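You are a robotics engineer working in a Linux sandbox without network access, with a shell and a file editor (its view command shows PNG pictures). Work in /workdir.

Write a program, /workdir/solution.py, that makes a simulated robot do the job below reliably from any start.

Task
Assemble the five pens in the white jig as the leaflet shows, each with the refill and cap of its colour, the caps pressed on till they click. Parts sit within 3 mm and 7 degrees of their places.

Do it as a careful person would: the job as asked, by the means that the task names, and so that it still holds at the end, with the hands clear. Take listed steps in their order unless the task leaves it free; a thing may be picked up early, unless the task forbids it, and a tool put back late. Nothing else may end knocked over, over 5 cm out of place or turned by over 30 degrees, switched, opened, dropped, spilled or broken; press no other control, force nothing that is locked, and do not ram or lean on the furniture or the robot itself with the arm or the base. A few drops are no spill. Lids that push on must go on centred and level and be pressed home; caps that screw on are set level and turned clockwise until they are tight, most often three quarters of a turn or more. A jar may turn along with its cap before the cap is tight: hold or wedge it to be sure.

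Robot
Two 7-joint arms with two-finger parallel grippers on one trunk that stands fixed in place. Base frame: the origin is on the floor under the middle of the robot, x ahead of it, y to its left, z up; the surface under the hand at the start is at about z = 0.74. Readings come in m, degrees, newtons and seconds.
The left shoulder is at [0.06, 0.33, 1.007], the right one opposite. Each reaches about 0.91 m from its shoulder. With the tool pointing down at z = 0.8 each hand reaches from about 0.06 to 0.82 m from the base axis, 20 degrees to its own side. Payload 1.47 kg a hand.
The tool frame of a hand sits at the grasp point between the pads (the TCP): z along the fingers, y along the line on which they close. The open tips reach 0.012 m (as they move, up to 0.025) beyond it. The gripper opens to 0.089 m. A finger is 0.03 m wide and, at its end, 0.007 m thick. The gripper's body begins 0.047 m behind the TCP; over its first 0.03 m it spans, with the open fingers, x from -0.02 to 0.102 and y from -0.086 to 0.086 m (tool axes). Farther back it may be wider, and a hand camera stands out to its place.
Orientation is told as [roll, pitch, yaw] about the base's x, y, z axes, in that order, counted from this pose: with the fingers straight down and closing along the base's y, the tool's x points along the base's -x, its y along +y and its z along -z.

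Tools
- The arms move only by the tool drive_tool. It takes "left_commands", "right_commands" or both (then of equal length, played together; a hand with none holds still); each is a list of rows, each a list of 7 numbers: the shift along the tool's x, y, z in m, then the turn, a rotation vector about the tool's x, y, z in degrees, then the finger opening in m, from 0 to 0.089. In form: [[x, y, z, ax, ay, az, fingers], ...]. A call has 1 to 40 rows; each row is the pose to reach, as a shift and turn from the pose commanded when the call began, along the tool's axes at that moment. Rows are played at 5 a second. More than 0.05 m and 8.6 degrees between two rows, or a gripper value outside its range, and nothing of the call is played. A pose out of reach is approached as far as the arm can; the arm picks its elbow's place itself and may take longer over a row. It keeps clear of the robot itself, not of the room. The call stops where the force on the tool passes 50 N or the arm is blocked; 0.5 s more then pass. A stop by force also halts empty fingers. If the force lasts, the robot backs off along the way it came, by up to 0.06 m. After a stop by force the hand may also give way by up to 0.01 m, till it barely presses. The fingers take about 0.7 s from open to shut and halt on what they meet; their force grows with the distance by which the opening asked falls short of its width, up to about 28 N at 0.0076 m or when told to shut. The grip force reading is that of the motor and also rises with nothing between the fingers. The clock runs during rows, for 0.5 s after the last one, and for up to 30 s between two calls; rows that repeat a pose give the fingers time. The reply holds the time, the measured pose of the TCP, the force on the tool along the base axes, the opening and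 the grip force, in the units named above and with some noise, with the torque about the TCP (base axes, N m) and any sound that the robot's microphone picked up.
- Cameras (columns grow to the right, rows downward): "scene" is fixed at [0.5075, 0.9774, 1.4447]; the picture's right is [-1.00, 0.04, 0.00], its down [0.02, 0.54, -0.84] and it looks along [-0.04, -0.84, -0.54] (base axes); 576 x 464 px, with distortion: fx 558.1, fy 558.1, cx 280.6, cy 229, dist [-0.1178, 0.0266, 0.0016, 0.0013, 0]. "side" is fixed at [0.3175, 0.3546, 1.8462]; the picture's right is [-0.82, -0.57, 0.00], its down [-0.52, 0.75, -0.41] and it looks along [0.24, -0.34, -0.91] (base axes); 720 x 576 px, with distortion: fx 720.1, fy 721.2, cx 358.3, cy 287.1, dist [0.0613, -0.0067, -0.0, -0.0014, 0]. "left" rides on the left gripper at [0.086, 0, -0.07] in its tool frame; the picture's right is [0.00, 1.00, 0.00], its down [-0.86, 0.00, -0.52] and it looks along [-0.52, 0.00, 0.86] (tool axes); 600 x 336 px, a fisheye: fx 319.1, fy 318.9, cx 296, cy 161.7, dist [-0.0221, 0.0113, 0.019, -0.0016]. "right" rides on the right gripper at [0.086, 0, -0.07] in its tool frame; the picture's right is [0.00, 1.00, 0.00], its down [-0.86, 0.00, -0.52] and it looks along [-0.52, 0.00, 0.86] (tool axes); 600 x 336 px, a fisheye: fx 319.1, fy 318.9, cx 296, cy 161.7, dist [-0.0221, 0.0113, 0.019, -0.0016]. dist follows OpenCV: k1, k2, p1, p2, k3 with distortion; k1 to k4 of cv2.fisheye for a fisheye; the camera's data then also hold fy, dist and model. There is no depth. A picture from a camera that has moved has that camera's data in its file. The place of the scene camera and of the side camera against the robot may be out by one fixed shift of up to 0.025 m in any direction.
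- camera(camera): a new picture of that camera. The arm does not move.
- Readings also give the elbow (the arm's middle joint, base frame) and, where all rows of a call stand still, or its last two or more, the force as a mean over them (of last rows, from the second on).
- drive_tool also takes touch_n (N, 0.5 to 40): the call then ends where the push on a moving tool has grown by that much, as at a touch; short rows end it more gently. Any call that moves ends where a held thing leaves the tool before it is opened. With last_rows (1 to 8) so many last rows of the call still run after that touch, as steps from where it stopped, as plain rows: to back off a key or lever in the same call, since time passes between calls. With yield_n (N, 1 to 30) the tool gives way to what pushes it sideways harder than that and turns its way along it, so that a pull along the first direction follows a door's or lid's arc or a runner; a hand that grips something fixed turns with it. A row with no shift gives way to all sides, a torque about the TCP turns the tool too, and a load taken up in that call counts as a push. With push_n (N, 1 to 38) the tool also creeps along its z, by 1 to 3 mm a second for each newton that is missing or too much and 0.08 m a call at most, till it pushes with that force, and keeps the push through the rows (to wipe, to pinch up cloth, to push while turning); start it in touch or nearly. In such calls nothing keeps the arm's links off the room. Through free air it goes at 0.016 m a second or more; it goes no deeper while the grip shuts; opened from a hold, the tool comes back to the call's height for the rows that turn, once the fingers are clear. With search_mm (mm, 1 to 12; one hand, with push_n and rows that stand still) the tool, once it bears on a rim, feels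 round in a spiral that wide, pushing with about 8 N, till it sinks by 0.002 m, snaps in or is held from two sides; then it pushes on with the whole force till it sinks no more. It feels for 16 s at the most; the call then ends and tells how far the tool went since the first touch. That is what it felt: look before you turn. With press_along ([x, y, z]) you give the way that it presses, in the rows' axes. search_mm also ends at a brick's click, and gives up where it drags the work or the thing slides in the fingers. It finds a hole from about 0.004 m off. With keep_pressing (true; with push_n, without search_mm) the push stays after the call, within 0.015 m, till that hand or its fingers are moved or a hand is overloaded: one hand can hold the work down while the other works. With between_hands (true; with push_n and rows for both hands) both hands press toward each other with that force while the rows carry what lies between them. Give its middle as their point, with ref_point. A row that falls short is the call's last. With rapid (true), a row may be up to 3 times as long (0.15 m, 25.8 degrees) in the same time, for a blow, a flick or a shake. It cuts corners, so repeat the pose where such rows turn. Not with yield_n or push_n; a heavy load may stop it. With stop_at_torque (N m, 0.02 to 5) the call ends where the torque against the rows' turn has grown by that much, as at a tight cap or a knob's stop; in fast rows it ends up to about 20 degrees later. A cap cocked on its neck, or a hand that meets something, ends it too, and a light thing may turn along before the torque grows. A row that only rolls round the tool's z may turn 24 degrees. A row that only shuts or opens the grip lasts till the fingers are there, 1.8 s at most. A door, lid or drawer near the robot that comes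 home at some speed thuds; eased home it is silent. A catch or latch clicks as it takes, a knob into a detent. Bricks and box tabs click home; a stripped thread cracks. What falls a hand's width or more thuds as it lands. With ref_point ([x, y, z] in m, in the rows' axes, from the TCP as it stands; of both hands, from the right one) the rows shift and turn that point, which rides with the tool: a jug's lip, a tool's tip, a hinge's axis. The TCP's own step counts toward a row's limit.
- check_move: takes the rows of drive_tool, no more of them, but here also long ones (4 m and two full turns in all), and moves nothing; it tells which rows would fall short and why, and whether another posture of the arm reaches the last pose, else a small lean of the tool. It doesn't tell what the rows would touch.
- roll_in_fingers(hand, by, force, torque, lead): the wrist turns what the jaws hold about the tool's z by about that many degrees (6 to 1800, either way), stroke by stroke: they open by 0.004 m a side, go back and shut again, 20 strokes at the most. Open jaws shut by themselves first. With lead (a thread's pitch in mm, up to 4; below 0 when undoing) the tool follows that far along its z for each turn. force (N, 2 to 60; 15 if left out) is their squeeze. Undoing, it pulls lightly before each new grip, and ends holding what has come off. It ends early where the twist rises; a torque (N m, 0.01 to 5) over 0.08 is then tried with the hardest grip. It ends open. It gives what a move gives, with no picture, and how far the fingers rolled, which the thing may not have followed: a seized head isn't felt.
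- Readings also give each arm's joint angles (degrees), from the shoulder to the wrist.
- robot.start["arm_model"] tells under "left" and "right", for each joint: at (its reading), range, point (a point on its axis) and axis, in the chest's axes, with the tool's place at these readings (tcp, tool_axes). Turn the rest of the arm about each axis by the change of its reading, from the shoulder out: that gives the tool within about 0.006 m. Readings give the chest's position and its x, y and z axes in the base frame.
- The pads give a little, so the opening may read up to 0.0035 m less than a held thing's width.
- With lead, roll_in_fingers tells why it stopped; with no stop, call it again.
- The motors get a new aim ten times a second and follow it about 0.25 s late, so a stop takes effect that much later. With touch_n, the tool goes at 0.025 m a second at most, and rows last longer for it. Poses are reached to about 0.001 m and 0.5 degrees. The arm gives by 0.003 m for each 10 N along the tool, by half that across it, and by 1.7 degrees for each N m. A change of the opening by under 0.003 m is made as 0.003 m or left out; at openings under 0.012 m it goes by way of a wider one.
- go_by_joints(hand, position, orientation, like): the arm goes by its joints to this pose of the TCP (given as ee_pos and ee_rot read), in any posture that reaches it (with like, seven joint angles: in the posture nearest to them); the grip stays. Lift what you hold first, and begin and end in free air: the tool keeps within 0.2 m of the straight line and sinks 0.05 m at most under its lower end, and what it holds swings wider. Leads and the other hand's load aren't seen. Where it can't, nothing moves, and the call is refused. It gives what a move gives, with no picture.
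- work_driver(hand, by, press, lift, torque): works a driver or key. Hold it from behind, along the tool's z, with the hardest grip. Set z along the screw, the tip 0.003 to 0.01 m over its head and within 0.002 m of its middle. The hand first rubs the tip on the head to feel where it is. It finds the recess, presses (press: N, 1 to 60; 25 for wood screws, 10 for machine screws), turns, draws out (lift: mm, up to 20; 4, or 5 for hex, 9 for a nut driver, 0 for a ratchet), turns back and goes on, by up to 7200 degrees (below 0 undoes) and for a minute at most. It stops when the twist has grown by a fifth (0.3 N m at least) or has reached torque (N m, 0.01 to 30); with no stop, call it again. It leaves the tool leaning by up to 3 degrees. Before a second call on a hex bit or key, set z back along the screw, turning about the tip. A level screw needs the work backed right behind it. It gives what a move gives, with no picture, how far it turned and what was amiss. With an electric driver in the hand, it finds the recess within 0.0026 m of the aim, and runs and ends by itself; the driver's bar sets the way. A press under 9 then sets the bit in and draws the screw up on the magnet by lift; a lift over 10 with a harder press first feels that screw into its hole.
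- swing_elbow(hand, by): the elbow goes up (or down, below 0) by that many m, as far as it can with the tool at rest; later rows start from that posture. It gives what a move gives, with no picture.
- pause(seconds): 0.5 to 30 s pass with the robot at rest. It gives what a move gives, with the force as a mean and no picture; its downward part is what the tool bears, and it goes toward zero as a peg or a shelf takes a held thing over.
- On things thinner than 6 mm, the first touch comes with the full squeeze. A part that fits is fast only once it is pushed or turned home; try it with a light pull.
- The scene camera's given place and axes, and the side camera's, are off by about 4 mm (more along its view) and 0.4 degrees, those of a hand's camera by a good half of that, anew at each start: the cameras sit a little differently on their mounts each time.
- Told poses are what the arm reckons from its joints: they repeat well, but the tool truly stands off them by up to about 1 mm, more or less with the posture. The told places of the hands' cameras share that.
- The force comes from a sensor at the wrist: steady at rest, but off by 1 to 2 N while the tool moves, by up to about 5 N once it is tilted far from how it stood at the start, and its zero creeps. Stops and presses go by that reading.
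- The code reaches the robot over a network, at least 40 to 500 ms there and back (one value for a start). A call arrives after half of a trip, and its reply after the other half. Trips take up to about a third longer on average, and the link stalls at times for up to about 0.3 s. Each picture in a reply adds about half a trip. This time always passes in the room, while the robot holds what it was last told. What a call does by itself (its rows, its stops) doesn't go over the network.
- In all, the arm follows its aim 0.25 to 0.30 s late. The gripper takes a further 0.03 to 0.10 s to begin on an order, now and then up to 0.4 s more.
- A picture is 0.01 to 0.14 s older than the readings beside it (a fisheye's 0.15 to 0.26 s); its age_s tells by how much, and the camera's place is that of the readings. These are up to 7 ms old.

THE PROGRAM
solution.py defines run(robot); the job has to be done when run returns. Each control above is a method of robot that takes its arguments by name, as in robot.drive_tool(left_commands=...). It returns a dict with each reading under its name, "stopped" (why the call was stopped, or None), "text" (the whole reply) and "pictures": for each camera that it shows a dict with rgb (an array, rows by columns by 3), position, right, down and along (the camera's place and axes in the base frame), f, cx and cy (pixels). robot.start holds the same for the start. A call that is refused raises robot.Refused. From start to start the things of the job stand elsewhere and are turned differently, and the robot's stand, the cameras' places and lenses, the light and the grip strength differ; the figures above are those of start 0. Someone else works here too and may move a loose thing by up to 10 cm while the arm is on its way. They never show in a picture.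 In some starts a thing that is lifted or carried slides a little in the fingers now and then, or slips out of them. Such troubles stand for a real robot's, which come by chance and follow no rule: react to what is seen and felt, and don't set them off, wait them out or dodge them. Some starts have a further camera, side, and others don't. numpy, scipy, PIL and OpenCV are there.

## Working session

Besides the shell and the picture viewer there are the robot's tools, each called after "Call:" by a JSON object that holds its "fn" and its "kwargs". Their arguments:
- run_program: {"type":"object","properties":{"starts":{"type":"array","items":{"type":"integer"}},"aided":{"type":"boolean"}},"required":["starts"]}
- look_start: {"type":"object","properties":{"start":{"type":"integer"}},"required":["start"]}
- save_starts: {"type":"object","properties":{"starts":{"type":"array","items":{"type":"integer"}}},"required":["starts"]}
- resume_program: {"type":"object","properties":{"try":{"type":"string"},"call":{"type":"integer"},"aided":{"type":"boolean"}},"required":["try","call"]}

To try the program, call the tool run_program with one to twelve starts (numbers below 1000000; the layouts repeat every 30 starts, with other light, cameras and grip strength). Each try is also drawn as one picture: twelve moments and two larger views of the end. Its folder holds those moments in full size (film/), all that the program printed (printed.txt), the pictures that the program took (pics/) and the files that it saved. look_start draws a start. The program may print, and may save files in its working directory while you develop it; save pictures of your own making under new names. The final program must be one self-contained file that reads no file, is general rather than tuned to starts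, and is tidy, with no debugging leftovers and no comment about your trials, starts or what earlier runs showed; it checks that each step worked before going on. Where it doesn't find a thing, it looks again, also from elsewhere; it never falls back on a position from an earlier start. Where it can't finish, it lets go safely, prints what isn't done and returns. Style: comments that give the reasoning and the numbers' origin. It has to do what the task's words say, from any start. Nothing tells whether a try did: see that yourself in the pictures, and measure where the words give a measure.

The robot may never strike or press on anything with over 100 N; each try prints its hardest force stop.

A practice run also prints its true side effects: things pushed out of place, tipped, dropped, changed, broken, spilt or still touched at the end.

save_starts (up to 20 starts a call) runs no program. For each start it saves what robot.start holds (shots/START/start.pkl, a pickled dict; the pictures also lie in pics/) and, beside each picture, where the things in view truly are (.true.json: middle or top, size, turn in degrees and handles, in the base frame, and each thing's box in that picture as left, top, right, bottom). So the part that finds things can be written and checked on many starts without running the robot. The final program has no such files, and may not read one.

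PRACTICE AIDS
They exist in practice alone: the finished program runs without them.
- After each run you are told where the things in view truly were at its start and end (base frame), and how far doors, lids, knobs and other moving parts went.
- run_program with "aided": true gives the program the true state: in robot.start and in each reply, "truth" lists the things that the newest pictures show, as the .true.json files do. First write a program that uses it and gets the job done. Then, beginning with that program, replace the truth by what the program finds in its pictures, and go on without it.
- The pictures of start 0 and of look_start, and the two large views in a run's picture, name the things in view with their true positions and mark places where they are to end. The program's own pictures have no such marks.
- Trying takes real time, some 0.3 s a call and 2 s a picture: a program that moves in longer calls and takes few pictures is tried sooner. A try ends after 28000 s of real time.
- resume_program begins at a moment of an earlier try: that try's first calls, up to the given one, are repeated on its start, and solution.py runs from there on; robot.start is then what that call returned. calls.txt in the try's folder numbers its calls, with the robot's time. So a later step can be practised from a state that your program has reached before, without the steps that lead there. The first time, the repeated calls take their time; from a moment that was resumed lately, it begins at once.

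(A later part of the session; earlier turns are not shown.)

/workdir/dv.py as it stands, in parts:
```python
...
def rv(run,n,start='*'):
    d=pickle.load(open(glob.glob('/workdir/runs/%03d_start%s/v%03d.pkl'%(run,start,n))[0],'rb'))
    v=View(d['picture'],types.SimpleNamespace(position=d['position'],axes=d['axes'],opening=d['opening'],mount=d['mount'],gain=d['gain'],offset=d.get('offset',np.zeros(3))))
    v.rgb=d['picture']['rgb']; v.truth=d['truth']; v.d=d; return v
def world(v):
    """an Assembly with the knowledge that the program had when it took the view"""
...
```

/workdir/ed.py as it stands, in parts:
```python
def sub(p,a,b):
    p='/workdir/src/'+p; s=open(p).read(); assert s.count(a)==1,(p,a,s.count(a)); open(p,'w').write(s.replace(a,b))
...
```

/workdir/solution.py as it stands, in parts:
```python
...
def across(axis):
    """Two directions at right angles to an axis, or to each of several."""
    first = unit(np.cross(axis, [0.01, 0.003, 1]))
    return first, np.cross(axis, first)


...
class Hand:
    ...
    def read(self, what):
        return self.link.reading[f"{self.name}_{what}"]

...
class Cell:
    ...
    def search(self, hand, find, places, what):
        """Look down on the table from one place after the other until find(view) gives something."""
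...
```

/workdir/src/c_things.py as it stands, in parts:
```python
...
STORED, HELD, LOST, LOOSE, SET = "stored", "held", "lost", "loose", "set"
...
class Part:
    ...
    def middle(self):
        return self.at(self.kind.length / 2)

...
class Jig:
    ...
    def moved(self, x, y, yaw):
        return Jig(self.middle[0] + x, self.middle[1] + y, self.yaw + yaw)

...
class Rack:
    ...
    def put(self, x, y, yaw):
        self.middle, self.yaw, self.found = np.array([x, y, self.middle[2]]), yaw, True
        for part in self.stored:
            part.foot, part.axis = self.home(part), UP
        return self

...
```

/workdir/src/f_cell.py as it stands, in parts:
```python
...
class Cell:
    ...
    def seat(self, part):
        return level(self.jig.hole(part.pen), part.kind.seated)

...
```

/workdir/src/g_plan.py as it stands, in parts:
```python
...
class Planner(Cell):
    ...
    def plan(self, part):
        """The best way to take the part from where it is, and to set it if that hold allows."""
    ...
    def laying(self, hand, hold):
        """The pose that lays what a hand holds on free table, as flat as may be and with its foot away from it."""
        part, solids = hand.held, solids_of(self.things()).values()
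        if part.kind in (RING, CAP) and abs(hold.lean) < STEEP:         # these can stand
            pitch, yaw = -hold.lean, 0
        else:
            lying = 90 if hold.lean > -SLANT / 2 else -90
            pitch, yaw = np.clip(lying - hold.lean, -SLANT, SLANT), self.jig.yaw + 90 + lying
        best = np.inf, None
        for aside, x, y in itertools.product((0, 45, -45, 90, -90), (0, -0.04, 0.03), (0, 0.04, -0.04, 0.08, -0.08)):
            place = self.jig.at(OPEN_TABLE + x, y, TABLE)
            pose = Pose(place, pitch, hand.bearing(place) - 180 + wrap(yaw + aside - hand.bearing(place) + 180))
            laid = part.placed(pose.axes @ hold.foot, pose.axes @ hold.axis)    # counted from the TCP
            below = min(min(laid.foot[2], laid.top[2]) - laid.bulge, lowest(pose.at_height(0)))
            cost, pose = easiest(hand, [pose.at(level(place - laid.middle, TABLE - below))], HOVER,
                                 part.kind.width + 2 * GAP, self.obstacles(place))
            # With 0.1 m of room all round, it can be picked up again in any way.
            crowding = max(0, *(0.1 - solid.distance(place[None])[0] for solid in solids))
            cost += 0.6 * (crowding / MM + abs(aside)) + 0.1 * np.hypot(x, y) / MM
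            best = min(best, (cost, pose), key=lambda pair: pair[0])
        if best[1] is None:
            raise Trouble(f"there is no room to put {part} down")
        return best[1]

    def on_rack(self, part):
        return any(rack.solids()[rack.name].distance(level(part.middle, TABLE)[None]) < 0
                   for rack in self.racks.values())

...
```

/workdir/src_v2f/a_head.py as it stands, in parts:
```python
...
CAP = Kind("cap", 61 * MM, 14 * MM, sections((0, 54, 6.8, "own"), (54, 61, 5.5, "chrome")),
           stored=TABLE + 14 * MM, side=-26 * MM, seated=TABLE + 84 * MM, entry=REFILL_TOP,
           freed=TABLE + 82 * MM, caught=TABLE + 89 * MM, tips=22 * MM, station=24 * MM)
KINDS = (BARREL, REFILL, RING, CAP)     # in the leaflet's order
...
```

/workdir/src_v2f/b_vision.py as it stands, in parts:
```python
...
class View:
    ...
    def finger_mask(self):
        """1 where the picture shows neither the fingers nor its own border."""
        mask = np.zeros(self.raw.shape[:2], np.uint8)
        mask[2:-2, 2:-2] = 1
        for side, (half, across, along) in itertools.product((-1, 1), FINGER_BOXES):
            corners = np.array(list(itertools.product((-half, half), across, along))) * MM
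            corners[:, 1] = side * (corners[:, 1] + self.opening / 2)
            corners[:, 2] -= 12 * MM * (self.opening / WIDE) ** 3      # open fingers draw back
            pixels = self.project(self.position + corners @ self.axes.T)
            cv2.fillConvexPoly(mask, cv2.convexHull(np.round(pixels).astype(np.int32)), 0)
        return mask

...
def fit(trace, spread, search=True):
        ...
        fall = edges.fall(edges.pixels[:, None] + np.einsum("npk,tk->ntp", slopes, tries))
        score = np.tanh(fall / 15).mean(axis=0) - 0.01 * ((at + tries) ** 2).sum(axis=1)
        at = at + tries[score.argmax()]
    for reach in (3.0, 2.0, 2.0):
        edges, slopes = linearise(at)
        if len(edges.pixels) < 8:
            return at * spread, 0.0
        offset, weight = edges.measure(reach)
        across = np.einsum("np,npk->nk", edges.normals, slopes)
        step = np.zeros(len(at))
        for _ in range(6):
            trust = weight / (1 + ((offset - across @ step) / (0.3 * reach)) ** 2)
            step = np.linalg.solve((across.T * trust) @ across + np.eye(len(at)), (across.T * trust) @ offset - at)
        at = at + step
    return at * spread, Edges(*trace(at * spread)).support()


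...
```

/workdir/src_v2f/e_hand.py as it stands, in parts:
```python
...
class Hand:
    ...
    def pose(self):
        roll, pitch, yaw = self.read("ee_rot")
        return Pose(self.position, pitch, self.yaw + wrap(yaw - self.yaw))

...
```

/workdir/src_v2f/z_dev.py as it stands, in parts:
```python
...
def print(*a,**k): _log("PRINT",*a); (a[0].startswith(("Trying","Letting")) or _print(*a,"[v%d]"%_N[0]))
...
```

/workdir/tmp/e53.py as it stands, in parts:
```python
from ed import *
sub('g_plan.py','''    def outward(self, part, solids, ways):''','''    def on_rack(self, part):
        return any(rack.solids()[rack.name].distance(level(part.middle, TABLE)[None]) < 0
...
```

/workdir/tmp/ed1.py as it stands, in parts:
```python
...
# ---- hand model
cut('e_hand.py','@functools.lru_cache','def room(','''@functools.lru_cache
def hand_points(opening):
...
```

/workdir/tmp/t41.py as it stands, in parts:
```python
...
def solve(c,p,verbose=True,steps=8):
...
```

```bash
cd /workdir; for s in 130 132 134 137 138 139; do echo "== $s"; grep "FAKE\|TROUBLE\|seek\|^ *[0-9.]* find" runs/036_start$s/log.txt | cut -c1-170 | sed 's/true-est.*(/(/' | tail -n +3; done | cut -c1-150; cat tmp/fin.py
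```

```text
== 130
 110.8 FAKE MOVE the barrel of pen 4 [  0.535   0.257 -33.785] [  0.548   0.255 -24.457]
 119.5 TROUBLE the barrel of pen 4 is not where it was
 152.5 find -> True [  0.5351   0.2571 -33.2925] (1.7s)
 192.9 seek the barrel of pen 4 -> True the barrel of pen 4[stored mid [0.5163 0.3012 0.7884] ax [ 0. -0.  1.]](30.7s)
 373.1 FAKE MOVE the refill of pen 1 [  0.536   0.258 -33.822] [  0.536   0.288 -47.451]
 381.3 TROUBLE the refill of pen 1 is not where it was
 412.1 find -> True [  0.5352   0.2569 -33.6538] (2.1s)
 443.7 seek the refill of pen 1 -> True the refill of pen 1[stored mid [0.4868 0.2571 0.7946] ax [-0.   -0.03  1.  ]](12.9s)
 572.1 FAKE MOVE the ring of pen 1 [ 0.458 -0.212 36.218] [ 0.441 -0.197 41.432]
 588.9 TROUBLE the ring of pen 1 is not where it was
 621.8 find -> True [ 0.458  -0.2118 36.3408] (2.0s)
 653.6 seek the ring of pen 1 -> True the ring of pen 1[stored mid [ 0.3774 -0.2378  0.7682] ax [-0.01 -0.01  1.  ]](11.5s)
 737.5 FAKE MOVE the ring of pen 3 [ 0.457 -0.211 36.225] [ 0.404 -0.189 20.35 ]
 748.9 TROUBLE the ring of pen 3 is not where it was
 781.8 find -> True [ 0.4582 -0.2116 36.3078] (1.7s)
 812.0 seek the ring of pen 3 -> True the ring of pen 3[stored mid [ 0.4422 -0.1909  0.7683] ax [-0.03  0.01  1.  ]](13.0s)
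== 132
 238.9 FAKE MOVE the refill of pen 4 [  0.59    0.108 -22.301] [  0.562   0.115 -42.009]
 247.3 TROUBLE the refill of pen 4 is not where it was
 276.6 find -> True [  0.5908   0.1077 -22.5633] (1.0s)
 311.9 seek the refill of pen 4 -> True the refill of pen 4[stored mid [0.5059 0.1143 0.7942] ax [-0.01 -0.02  1.  ]](19.1s)
 400.1 TROUBLE the refill of pen 3 has slipped out of the fingers
 456.1 seek the refill of pen 3 -> True the refill of pen 3[loose mid [ 0.3208 -0.203   0.7427] ax [ 0.95 -0.31  0.  ]](8.3s)
 504.9 FAKE MOVE the refill of pen 5 [  0.59    0.107 -22.45 ] [  0.552   0.129 -19.328]
 519.1 TROUBLE the refill of pen 5 is not where it was
 562.6 seek the refill of pen 5 -> True the refill of pen 5[stored mid [0.6175 0.0671 0.7945] ax [ 0.01 -0.03  1.  ]](10.5s)
 893.9 FAKE MOVE the cap of pen 1 [  0.463  -0.325 -32.161] [  0.51   -0.325 -26.253]
 902.1 TROUBLE the cap of pen 1 is not where it was
 931.6 find -> True [  0.4638  -0.3257 -32.1632] (0.7s)
 963.4 seek the cap of pen 1 -> True the cap of pen 1[stored mid [ 0.4496 -0.3471  0.7843] ax [-0. -0.  1.]](10.4s)
1039.6 TROUBLE the cap of pen 2 has slipped out of the fingers
1089.0 seek the cap of pen 2 -> True the cap of pen 2[loose mid [ 0.4371 -0.1408  0.7705] ax [0. 0. 1.]] (16.5s)
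1142.7 FAKE MOVE the cap of pen 4 [  0.463  -0.325 -32.092] [  0.397  -0.28  -35.307]
1158.6 TROUBLE the cap of pen 4 is not where it was
1187.0 find -> True [  0.4645  -0.3249 -32.3077] (0.4s)
1216.8 seek the cap of pen 4 -> True the cap of pen 4[stored mid [ 0.5169 -0.3903  0.7845] ax [ 0. -0.  1.]] (14.8s)
== 134
 220.8 FAKE MOVE the barrel of pen 1 [0.557 0.355 9.591] [ 0.583  0.292 -7.65 ]
 231.3 TROUBLE the barrel of pen 1 is not where it was
 266.1 find -> True [0.5566 0.3549 9.4702] (1.2s)
 307.5 seek the barrel of pen 1 -> True the barrel of pen 1[stored mid [0.5914 0.3872 0.7892] ax [0. 0. 1.]](28.1s)
 547.1 FAKE MOVE the refill of pen 2 [0.557 0.355 9.383] [ 0.573  0.343 -3.589]
 556.5 TROUBLE the refill of pen 2 is not where it was
 593.4 find -> True [0.5568 0.3544 9.2049] (1.0s)
 626.4 seek the refill of pen 2 -> True the refill of pen 2[stored mid [0.6404 0.3409 0.7945] ax [ 0.03 -0.02  1.  ]](11.5s)
 721.3 FAKE MOVE the ring of pen 2 [  0.55   -0.15  -32.629] [  0.479  -0.132 -19.275]
 734.3 TROUBLE the ring of pen 2 is not where it was
 771.1 find -> True [  0.5497  -0.15   -32.459 ] (1.8s)
 809.7 seek the ring of pen 2 -> True the ring of pen 2[stored mid [ 0.5299 -0.106   0.7686] ax [ 0.04 -0.01  1.  ]](13.2s)
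1002.1 FAKE MOVE the cap of pen 3 [  0.55   -0.15  -32.616] [  0.518  -0.126 -25.847]
1011.9 TROUBLE the cap of pen 3 is not where it was
1068.8 seek the cap of pen 3 -> True the cap of pen 3[stored mid [ 0.4684 -0.1287  0.7846] ax [-0.  0.  1.]] (14.0s)
== 137
 207.7 FAKE MOVE the barrel of pen 1 [0.696 0.199 9.373] [ 0.718  0.198 -2.891]
 218.0 TROUBLE the barrel of pen 1 is not where it was
 252.8 find -> True [0.6965 0.199  9.495 ] (1.2s)
 293.4 seek the barrel of pen 1 -> True the barrel of pen 1[stored mid [0.7313 0.2316 0.7889] ax [ 0. -0.  1.]](26.8s)
 486.2 FAKE MOVE the refill of pen 5 [0.697 0.199 9.376] [ 0.638  0.231 18.832]
 495.1 TROUBLE the refill of pen 5 is not where it was
 529.8 find -> True [0.697  0.1989 9.3637] (2.1s)
 563.0 seek the refill of pen 5 -> True the refill of pen 5[stored mid [0.7409 0.1791 0.795 ] ax [ 0.03 -0.02  1.  ]](13.0s)
 633.0 TROUBLE the refill of pen 2 has slipped out of the fingers
 692.4 seek the refill of pen 2 -> True the refill of pen 2[loose mid [ 0.6187 -0.0632  0.7427] ax [ 0.32 -0.95  0.  ]](6.6s)
 805.9 seek the refill of pen 2 -> True the refill of pen 2[loose mid [0.5285 0.0209 0.7427] ax [-1.    0.01  0.  ]](6.6s)
1054.8 FAKE MOVE the ring of pen 5 [  0.591  -0.188 -28.505] [  0.515  -0.152 -31.294]
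1066.9 TROUBLE the ring of pen 5 is not where it was
1102.7 find -> True [  0.5922  -0.1875 -28.5209] (1.6s)
1140.0 seek the ring of pen 5 -> True the ring of pen 5[stored mid [ 0.6738 -0.2036  0.7681] ax [ 0. -0.  1.]](10.6s)
1186.6 FAKE MOVE the cap of pen 3 [  0.591  -0.188 -28.62 ] [  0.56   -0.211 -42.986]
1196.8 TROUBLE the cap of pen 3 is not where it was
1231.6 find -> True [  0.5914  -0.1876 -28.4689] (1.2s)
1268.0 seek the cap of pen 3 -> True the cap of pen 3[stored mid [ 0.5086 -0.1725  0.7841] ax [-0.  0.  1.]] (14.4s)
1518.9 TROUBLE the cap of pen 4 has slipped out of the fingers
1567.1 seek the cap of pen 4 -> True the cap of pen 4[loose mid [ 0.5947 -0.0958  0.747 ] ax [0.32 0.95 0.  ]] (17.4s)
1685.3 seek the cap of pen 4 -> True the cap of pen 4[loose mid [0.5284 0.02   0.7479] ax [-1.   -0.01  0.  ]] (17.6s)
1735.8 TROUBLE the cap of pen 4 has slipped out of the fingers
1796.9 seek the cap of pen 4 -> True the cap of pen 4[loose mid [0.5952 0.0201 0.747 ] ax [-0.98 -0.21 -0.  ]] (10.3s)
== 138
 185.7 FAKE MOVE the barrel of pen 3 [ 0.453  0.26  -7.485] [0.431 0.258 2.735]
 193.4 TROUBLE the barrel of pen 3 is not where it was
 220.9 find -> True [ 0.4538  0.2595 -7.9245] (1.9s)
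 250.4 seek the barrel of pen 3 -> True the barrel of pen 3[stored mid [0.5359 0.276  0.7893] ax [0. 0. 1.]](19.6s)
 314.3 TROUBLE the refill of pen 4 has slipped out of the fingers
 363.6 seek the refill of pen 4 -> True the refill of pen 4[loose mid [ 0.4428 -0.0546  0.7427] ax [ 0.04 -1.    0.  ]](7.6s)
 459.8 seek the refill of pen 4 -> True the refill of pen 4[loose mid [0.3789 0.0317 0.7439] ax [-1.  0.  0.]](13.0s)
 516.6 FAKE MOVE the refill of pen 1 [ 0.455  0.26  -7.615] [0.522 0.243 6.852]
 523.7 TROUBLE the refill of pen 1 is not where it was
 552.0 find -> True [ 0.4541  0.2606 -7.9758] (1.9s)
 577.8 seek the refill of pen 1 -> True the refill of pen 1[stored mid [0.4116 0.2409 0.795 ] ax [0.03 0.02 1.  ]](17.5s)
 691.8 TROUBLE the refill of pen 2 has slipped out of the fingers
 730.7 seek the refill of pen 2 -> True the refill of pen 2[loose mid [0.4385 0.0042 0.7439] ax [ 0.16 -0.99  0.  ]](7.9s)
 818.0 seek the refill of pen 2 -> True the refill of pen 2[loose mid [0.3788 0.0298 0.7438] ax [-1. -0.  0.]](6.7s)
 868.2 FAKE MOVE the ring of pen 1 [  0.543  -0.174 -27.658] [  0.556  -0.219 -14.563]
 883.2 TROUBLE the ring of pen 1 is not where it was
 914.8 find -> True [  0.5424  -0.1731 -27.7604] (2.0s)
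 946.4 seek the ring of pen 1 -> True the ring of pen 1[stored mid [ 0.4839 -0.1127  0.7679] ax [0.01 0.   1.  ]](12.3s)
 990.3 FAKE MOVE the ring of pen 2 [  0.543  -0.173 -27.767] [  0.538  -0.216 -15.751]
1001.1 TROUBLE the ring of pen 2 is not where it was
1032.5 find -> True [  0.5428  -0.1731 -27.7617] (1.8s)
1063.2 seek the ring of pen 2 -> True the ring of pen 2[stored mid [ 0.5191 -0.1315  0.7683] ax [ 0.03 -0.02  1.  ]](11.1s)
1339.1 TROUBLE the cap of pen 1 has slipped out of the fingers
1390.0 seek the cap of pen 1 -> True the cap of pen 1[loose mid [0.4388 0.0908 0.7705] ax [-0.  0.  1.]](25.1s)
== 139
 273.3 FAKE MOVE the refill of pen 4 [  0.697   0.179 -19.799] [  0.661   0.194 -30.585]
 282.6 TROUBLE the refill of pen 4 is not where it was
 315.4 find -> True [  0.6975   0.1776 -19.289 ] (1.0s)
 346.8 seek the refill of pen 4 -> True the refill of pen 4[stored mid [0.6122 0.179  0.7943] ax [-0.01 -0.02  1.  ]](12.0s)
 423.0 FAKE MOVE the refill of pen 3 [  0.696   0.177 -18.648] [  0.681   0.26  -16.742]
 431.4 TROUBLE the refill of pen 3 is not where it was
 464.1 find -> True [  0.6958   0.1761 -18.5274] (1.0s)
 495.6 seek the refill of pen 3 -> True the refill of pen 3[stored mid [0.6876 0.1514 0.7943] ax [ 0.02 -0.03  1.  ]](11.7s)
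 606.6 FAKE MOVE the ring of pen 1 [  0.609  -0.296 -12.286] [  0.558  -0.294 -10.014]
 624.7 TROUBLE the ring of pen 1 is not where it was
 679.0 seek the ring of pen 1 -> True the ring of pen 1[stored mid [ 0.5364 -0.2535  0.7679] ax [0.01 0.   1.  ]](9.3s)
1079.7 FAKE MOVE the cap of pen 2 [  0.609  -0.296 -12.015] [  0.616  -0.282 -18.479]
1090.2 TROUBLE the cap of pen 2 is not where it was
1122.0 find -> True [  0.6092  -0.2969 -12.0026] (0.6s)
1157.9 seek the cap of pen 2 -> True the cap of pen 2[stored mid [ 0.6421 -0.33    0.7845] ax [ 0. -0.  1.]] (13.3s)
# final truth per pen from the last views that list it: barrel tilt, ring offset, extrapolated cap offset
import glob,pickle,sys,numpy as np
for d in sorted(glob.glob('/workdir/runs/%03d_start*'%int(sys.argv[1]))):
    V=sorted(glob.glob(d+'/v*.pkl')); last={}
    for f in V[-25:]:
        x=pickle.load(open(f,'rb')); j=x['jig']; jx=round((j[0]-0.038)/0.05)*0.05+0.038; jy=round(j[1],2)
        for t in x['truth'] or []:
            if 'centre' not in t: continue
            c=np.array(t['centre']); k=2-round((c[1]-jy)/0.04)
            if abs(c[0]-jx)<0.01 and 0<=k<5: last[k,t['name'].split()[-1]]=((c-[jx,jy+(2-k)*0.04,0.74])*1000,t['tilt'])
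    s=''
    for k in range(5):
        b=last.get((k,'barrel')); r=last.get((k,'ring')); c=last.get((k,'cap'))
        if b and r: e=b[0]+(r[0]-b[0])*(115-49)/(80-49); s+=' | t%.1f r(%.1f,%.1f) c(%.1f,%.1f)'%(b[1],*r[0][:2],*e[:2])
        if c: s+=' C(%.1f,%.1f,%.1f)'%tuple(c[0])
    print(d[18:],s)
```

```bash
cd /workdir && cat > tmp/t58.py <<'E'
import sys; sys.path.insert(0,'/workdir')
from dv import *
import re
seen={}
for f in sorted(glob.glob('/workdir/runs/03[3456]_start*/log.txt')):
    run=int(f.split('/')[-2][:3]); st=f.split('start')[1].split('/')[0]
    seen.setdefault(int(st)%30,(run,st))
print(len(seen))
for lay,(run,st) in sorted(seen.items()):
    out=[]
    for dx,dy in ((0,0),(0.05,0),(-0.05,0),(0,0.05),(0,-0.05)):
        c=world(rv(run,20,st)); c.jig=c.jig.moved(dx,dy,0)
        for p in c.parts: p.state=STORED; p.misses=0
        for r in c.racks.values(): r.put(*(r.pose+[dx,dy,0]))
        worst=(0,'')
        for p in sorted(c.parts,key=lambda p:KINDS.index(p.kind)):
            pl=c.plan(p); worst=max(worst,(pl.cost,p.kind.name[:3]+str(p.slot)))
            p.state=SET; p.foot=c.seat(p); p.clip=c.jig.yaw
        for p in c.parts:
            if p.kind is CAP:
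                p.clip=c.jig.yaw+8; worst=max(worst,(c.plan(p).cost,'tw'+str(p.pen)))
        out.append('%.0f %s'%worst)
    print(lay,(c.jig.middle[:2]-[dx,dy]).round(2),' | '.join(out),flush=True)
E
timeout 570 python3 tmp/t58.py
```

```text
30
0 [ 0.64 -0.02] 9 tw1 | 12 rin1 | 9 tw1 | 10 rin1 | 9 tw1
1 [0.64 0.08] 14 rin1 | 16 rin1 | 10 tw1 | 16 rin1 | 10 rin1
2 [0.59 0.03] 9 tw1 | 10 rin1 | 9 tw1 | 10 rin0 | 9 tw1
3 [ 0.59 -0.02] 9 tw1 | 9 tw1 | 9 tw1 | 9 tw1 | 9 tw1
4 [ 0.64 -0.07] 9 cap3 | 12 bar2 | 9 cap3 | 9 tw1 | 11 ref3
5 [ 0.54 -0.02] 9 tw1 | 9 tw1 | 9 tw1 | 9 tw1 | 9 tw1
6 [ 0.54 -0.02] 9 cap3 | 9 cap3 | 9 tw1 | 9 tw1 | 10 cap3
7 [ 0.64 -0.12] 11 ref3 | 23 ref3 | 9 tw3 | 9 tw1 | 16 ref3
8 [ 0.54 -0.07] 9 tw1 | 9 tw1 | 9 tw1 | 9 tw1 | 9 tw1
9 [0.54 0.03] 9 tw1 | 9 tw1 | 9 tw1 | 9 tw1 | 9 tw1
10 [0.54 0.03] 10 cap3 | 10 cap3 | 12 cap0 | 10 cap3 | 10 cap3
11 [0.54 0.08] 9 tw1 | 10 tw1 | 9 tw1 | 10 tw1 | 9 tw1
12 [ 0.54 -0.12] 9 tw1 | 9 tw3 | 24 cap0 | 9 tw1 | 9 tw3
13 [0.64 0.03] 12 cap2 | 16 cap2 | 9 tw1 | 15 cap2 | 9 cap4
14 [0.54 0.08] 9 tw1 | 10 tw1 | 9 tw1 | 10 rin0 | 9 tw1
15 [ 0.59 -0.07] 9 tw1 | 9 tw1 | 9 tw1 | 9 tw1 | 10 cap3
16 [ 0.64 -0.02] 9 tw1 | 13 rin1 | 9 tw1 | 10 rin1 | 9 tw1
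17 [ 0.69 -0.02] 13 rin1 | 16 rin1 | 9 tw1 | 15 rin1 | 12 bar2
18 [0.54 0.03] 9 tw1 | 9 tw1 | 9 tw1 | 9 tw1 | 9 tw1
19 [ 0.64 -0.07] 9 tw1 | 13 bar2 | 9 tw1 | 9 tw1 | 11 ref3
20 [ 0.64 -0.07] 9 ref4 | 13 ref4 | 9 tw1 | 9 tw1 | 11 ref3
```

```bash
cd /workdir && cat > tmp/e54.py <<'E'
from ed import *
sub('g_plan.py','''"""The pose that lays what a hand holds on free table, as flat as may be and with its foot away from it."""''','''"""The pose that lays a held part on free table, as flat as may be, with its foot away from the robot."""''')
sub('g_plan.py','''    def on_rack(self, part):
''','''    def on_rack(self, part):
        """Whether a fallen part lies on top of a rack."""
''')
E
python3 tmp/e54.py; ./build.sh final; awk 'length>120' solution.py; python3 - <<'E'
import ast,collections,re
src=open('/workdir/solution.py').read(); t=ast.parse(src)
loads=collections.Counter([n.id for n in ast.walk(t) if isinstance(n,ast.Name) and isinstance(n.ctx,ast.Load)]+[n.attr for n in ast.walk(t) if isinstance(n,ast.Attribute) and isinstance(n.ctx,ast.Load)])
for n in ast.walk(t):
    if isinstance(n,(ast.FunctionDef,ast.ClassDef)) and not loads[n.name] and not n.name.startswith('__'): print('unused def',n.name)
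    if isinstance(n,ast.Attribute) and isinstance(n.ctx,ast.Store) and not loads[n.attr]: print('unused attr',n.attr)
    if isinstance(n,(ast.Import,ast.ImportFrom)):
        for a in n.names:
            if not loads[a.asname or a.name]: print('unused import',a.name)
for n in t.body:
    if isinstance(n,ast.Assign):
        for x in ast.walk(n):
            if isinstance(x,ast.Name) and isinstance(x.ctx,ast.Store) and not loads[x.id]: print('unused const',x.id)
for f in ast.walk(t):
    if isinstance(f,ast.FunctionDef):
        l={n.id for n in ast.walk(f) if isinstance(n,ast.Name) and isinstance(n.ctx,ast.Load)}
        for n in ast.walk(f):
            if isinstance(n,ast.Name) and isinstance(n.ctx,ast.Store) and n.id not in l and n.id!='_': print('unused local',f.name,n.id)
            if isinstance(n,ast.arg) and n.arg not in l and n.arg!='self': print('unused arg',f.name,n.arg)
print([l for l in src.splitlines() if re.search(r'open\(|pickle|truth|trial|\brun \d|start \d|TODO|debug',l)])
E
grep -n "print(" solution.py
```

```text
1975 solution.py
unused def run
unused local pose roll
[]
1307:                print(f"Looking again: {trouble}.")
1906:                    print(f"Letting go: {trouble}.")
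1915:                    print(f"Searched everywhere for {part}.")
1925:                print(f"Trying again: {trouble}.")
1941:                print(f"Trying again: {trouble}.")
1973:    print("Not done: " + "; ".join(undone) + "." if undone else "All five pens are assembled.")
```

```bash
cd /workdir && python3 - <<'E'
import ast
src=open('/workdir/solution.py').read(); t=ast.parse(src)
top={n.name for n in t.body if isinstance(n,(ast.FunctionDef,ast.ClassDef))}|{x.id for n in t.body if isinstance(n,ast.Assign) for x in ast.walk(n) if isinstance(x,ast.Name) and isinstance(x.ctx,ast.Store)}
import builtins; top|=set(dir(builtins))
for f in ast.walk(t):
    if isinstance(f,ast.FunctionDef):
        s={n.id for n in ast.walk(f) if isinstance(n,ast.Name) and isinstance(n.ctx,ast.Store)}|{n.arg for n in ast.walk(f) if isinstance(n,ast.arg)}
        if s&top-{'_'}: print(f.name,s&top)
E
```

```text
fit {'across'}
finger_mask {'across'}
```

```bash
cd /workdir && cat > tmp/e55.py <<'E'
from ed import *
sub('e_hand.py','roll, pitch, yaw = self.read("ee_rot")','_, pitch, yaw = self.read("ee_rot")')
sub('b_vision.py','for side, (half, across, along) in','for side, (half, outward, along) in')
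sub('b_vision.py','(-half, half), across, along)','(-half, half), outward, along)')
sub('b_vision.py','''        across = np.einsum("np,npk->nk", edges.normals, slopes)''','''        rates = np.einsum("np,npk->nk", edges.normals, slopes)''')
sub('b_vision.py','((offset - across @ step) /','((offset - rates @ step) /')
sub('b_vision.py','np.linalg.solve((across.T * trust) @ across + np.eye(len(at)), (across.T * trust) @ offset - at)','np.linalg.solve((rates.T * trust) @ rates + np.eye(len(at)), (rates.T * trust) @ offset - at)')
E
python3 tmp/e55.py; ./build.sh final; awk 'length>120' solution.py; cp -r src src_v2g; cp solution.py final_a.py; md5sum solution.py; tail -22 solution.py
```

```text
1975 solution.py
42d3de9ab612e2f18b743079e074ffd0  solution.py
                if part.state != SET and part.pen not in undone and not self.install(part):
                    undone[part.pen] = f"{part} is not in its place"
        for pen in range(PENS):
            if pen not in undone and not self.true_up(self.in_pen(CAP, pen)):
                undone[pen] = f"pen {pen + 1} does not stand true"
        return list(undone.values())


def run(robot):
    job = Assembly(robot)
    try:
        undone = job.work()
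    except Trouble as trouble:
        undone = [str(trouble)]
    for hand in job.hands:
        try:
            hand.park()
        except Trouble as trouble:
            undone.append(f"the {hand.name} hand is not parked, as {trouble}")
    print("Not done: " + "; ".join(undone) + "." if undone else "All five pens are assembled.")
```

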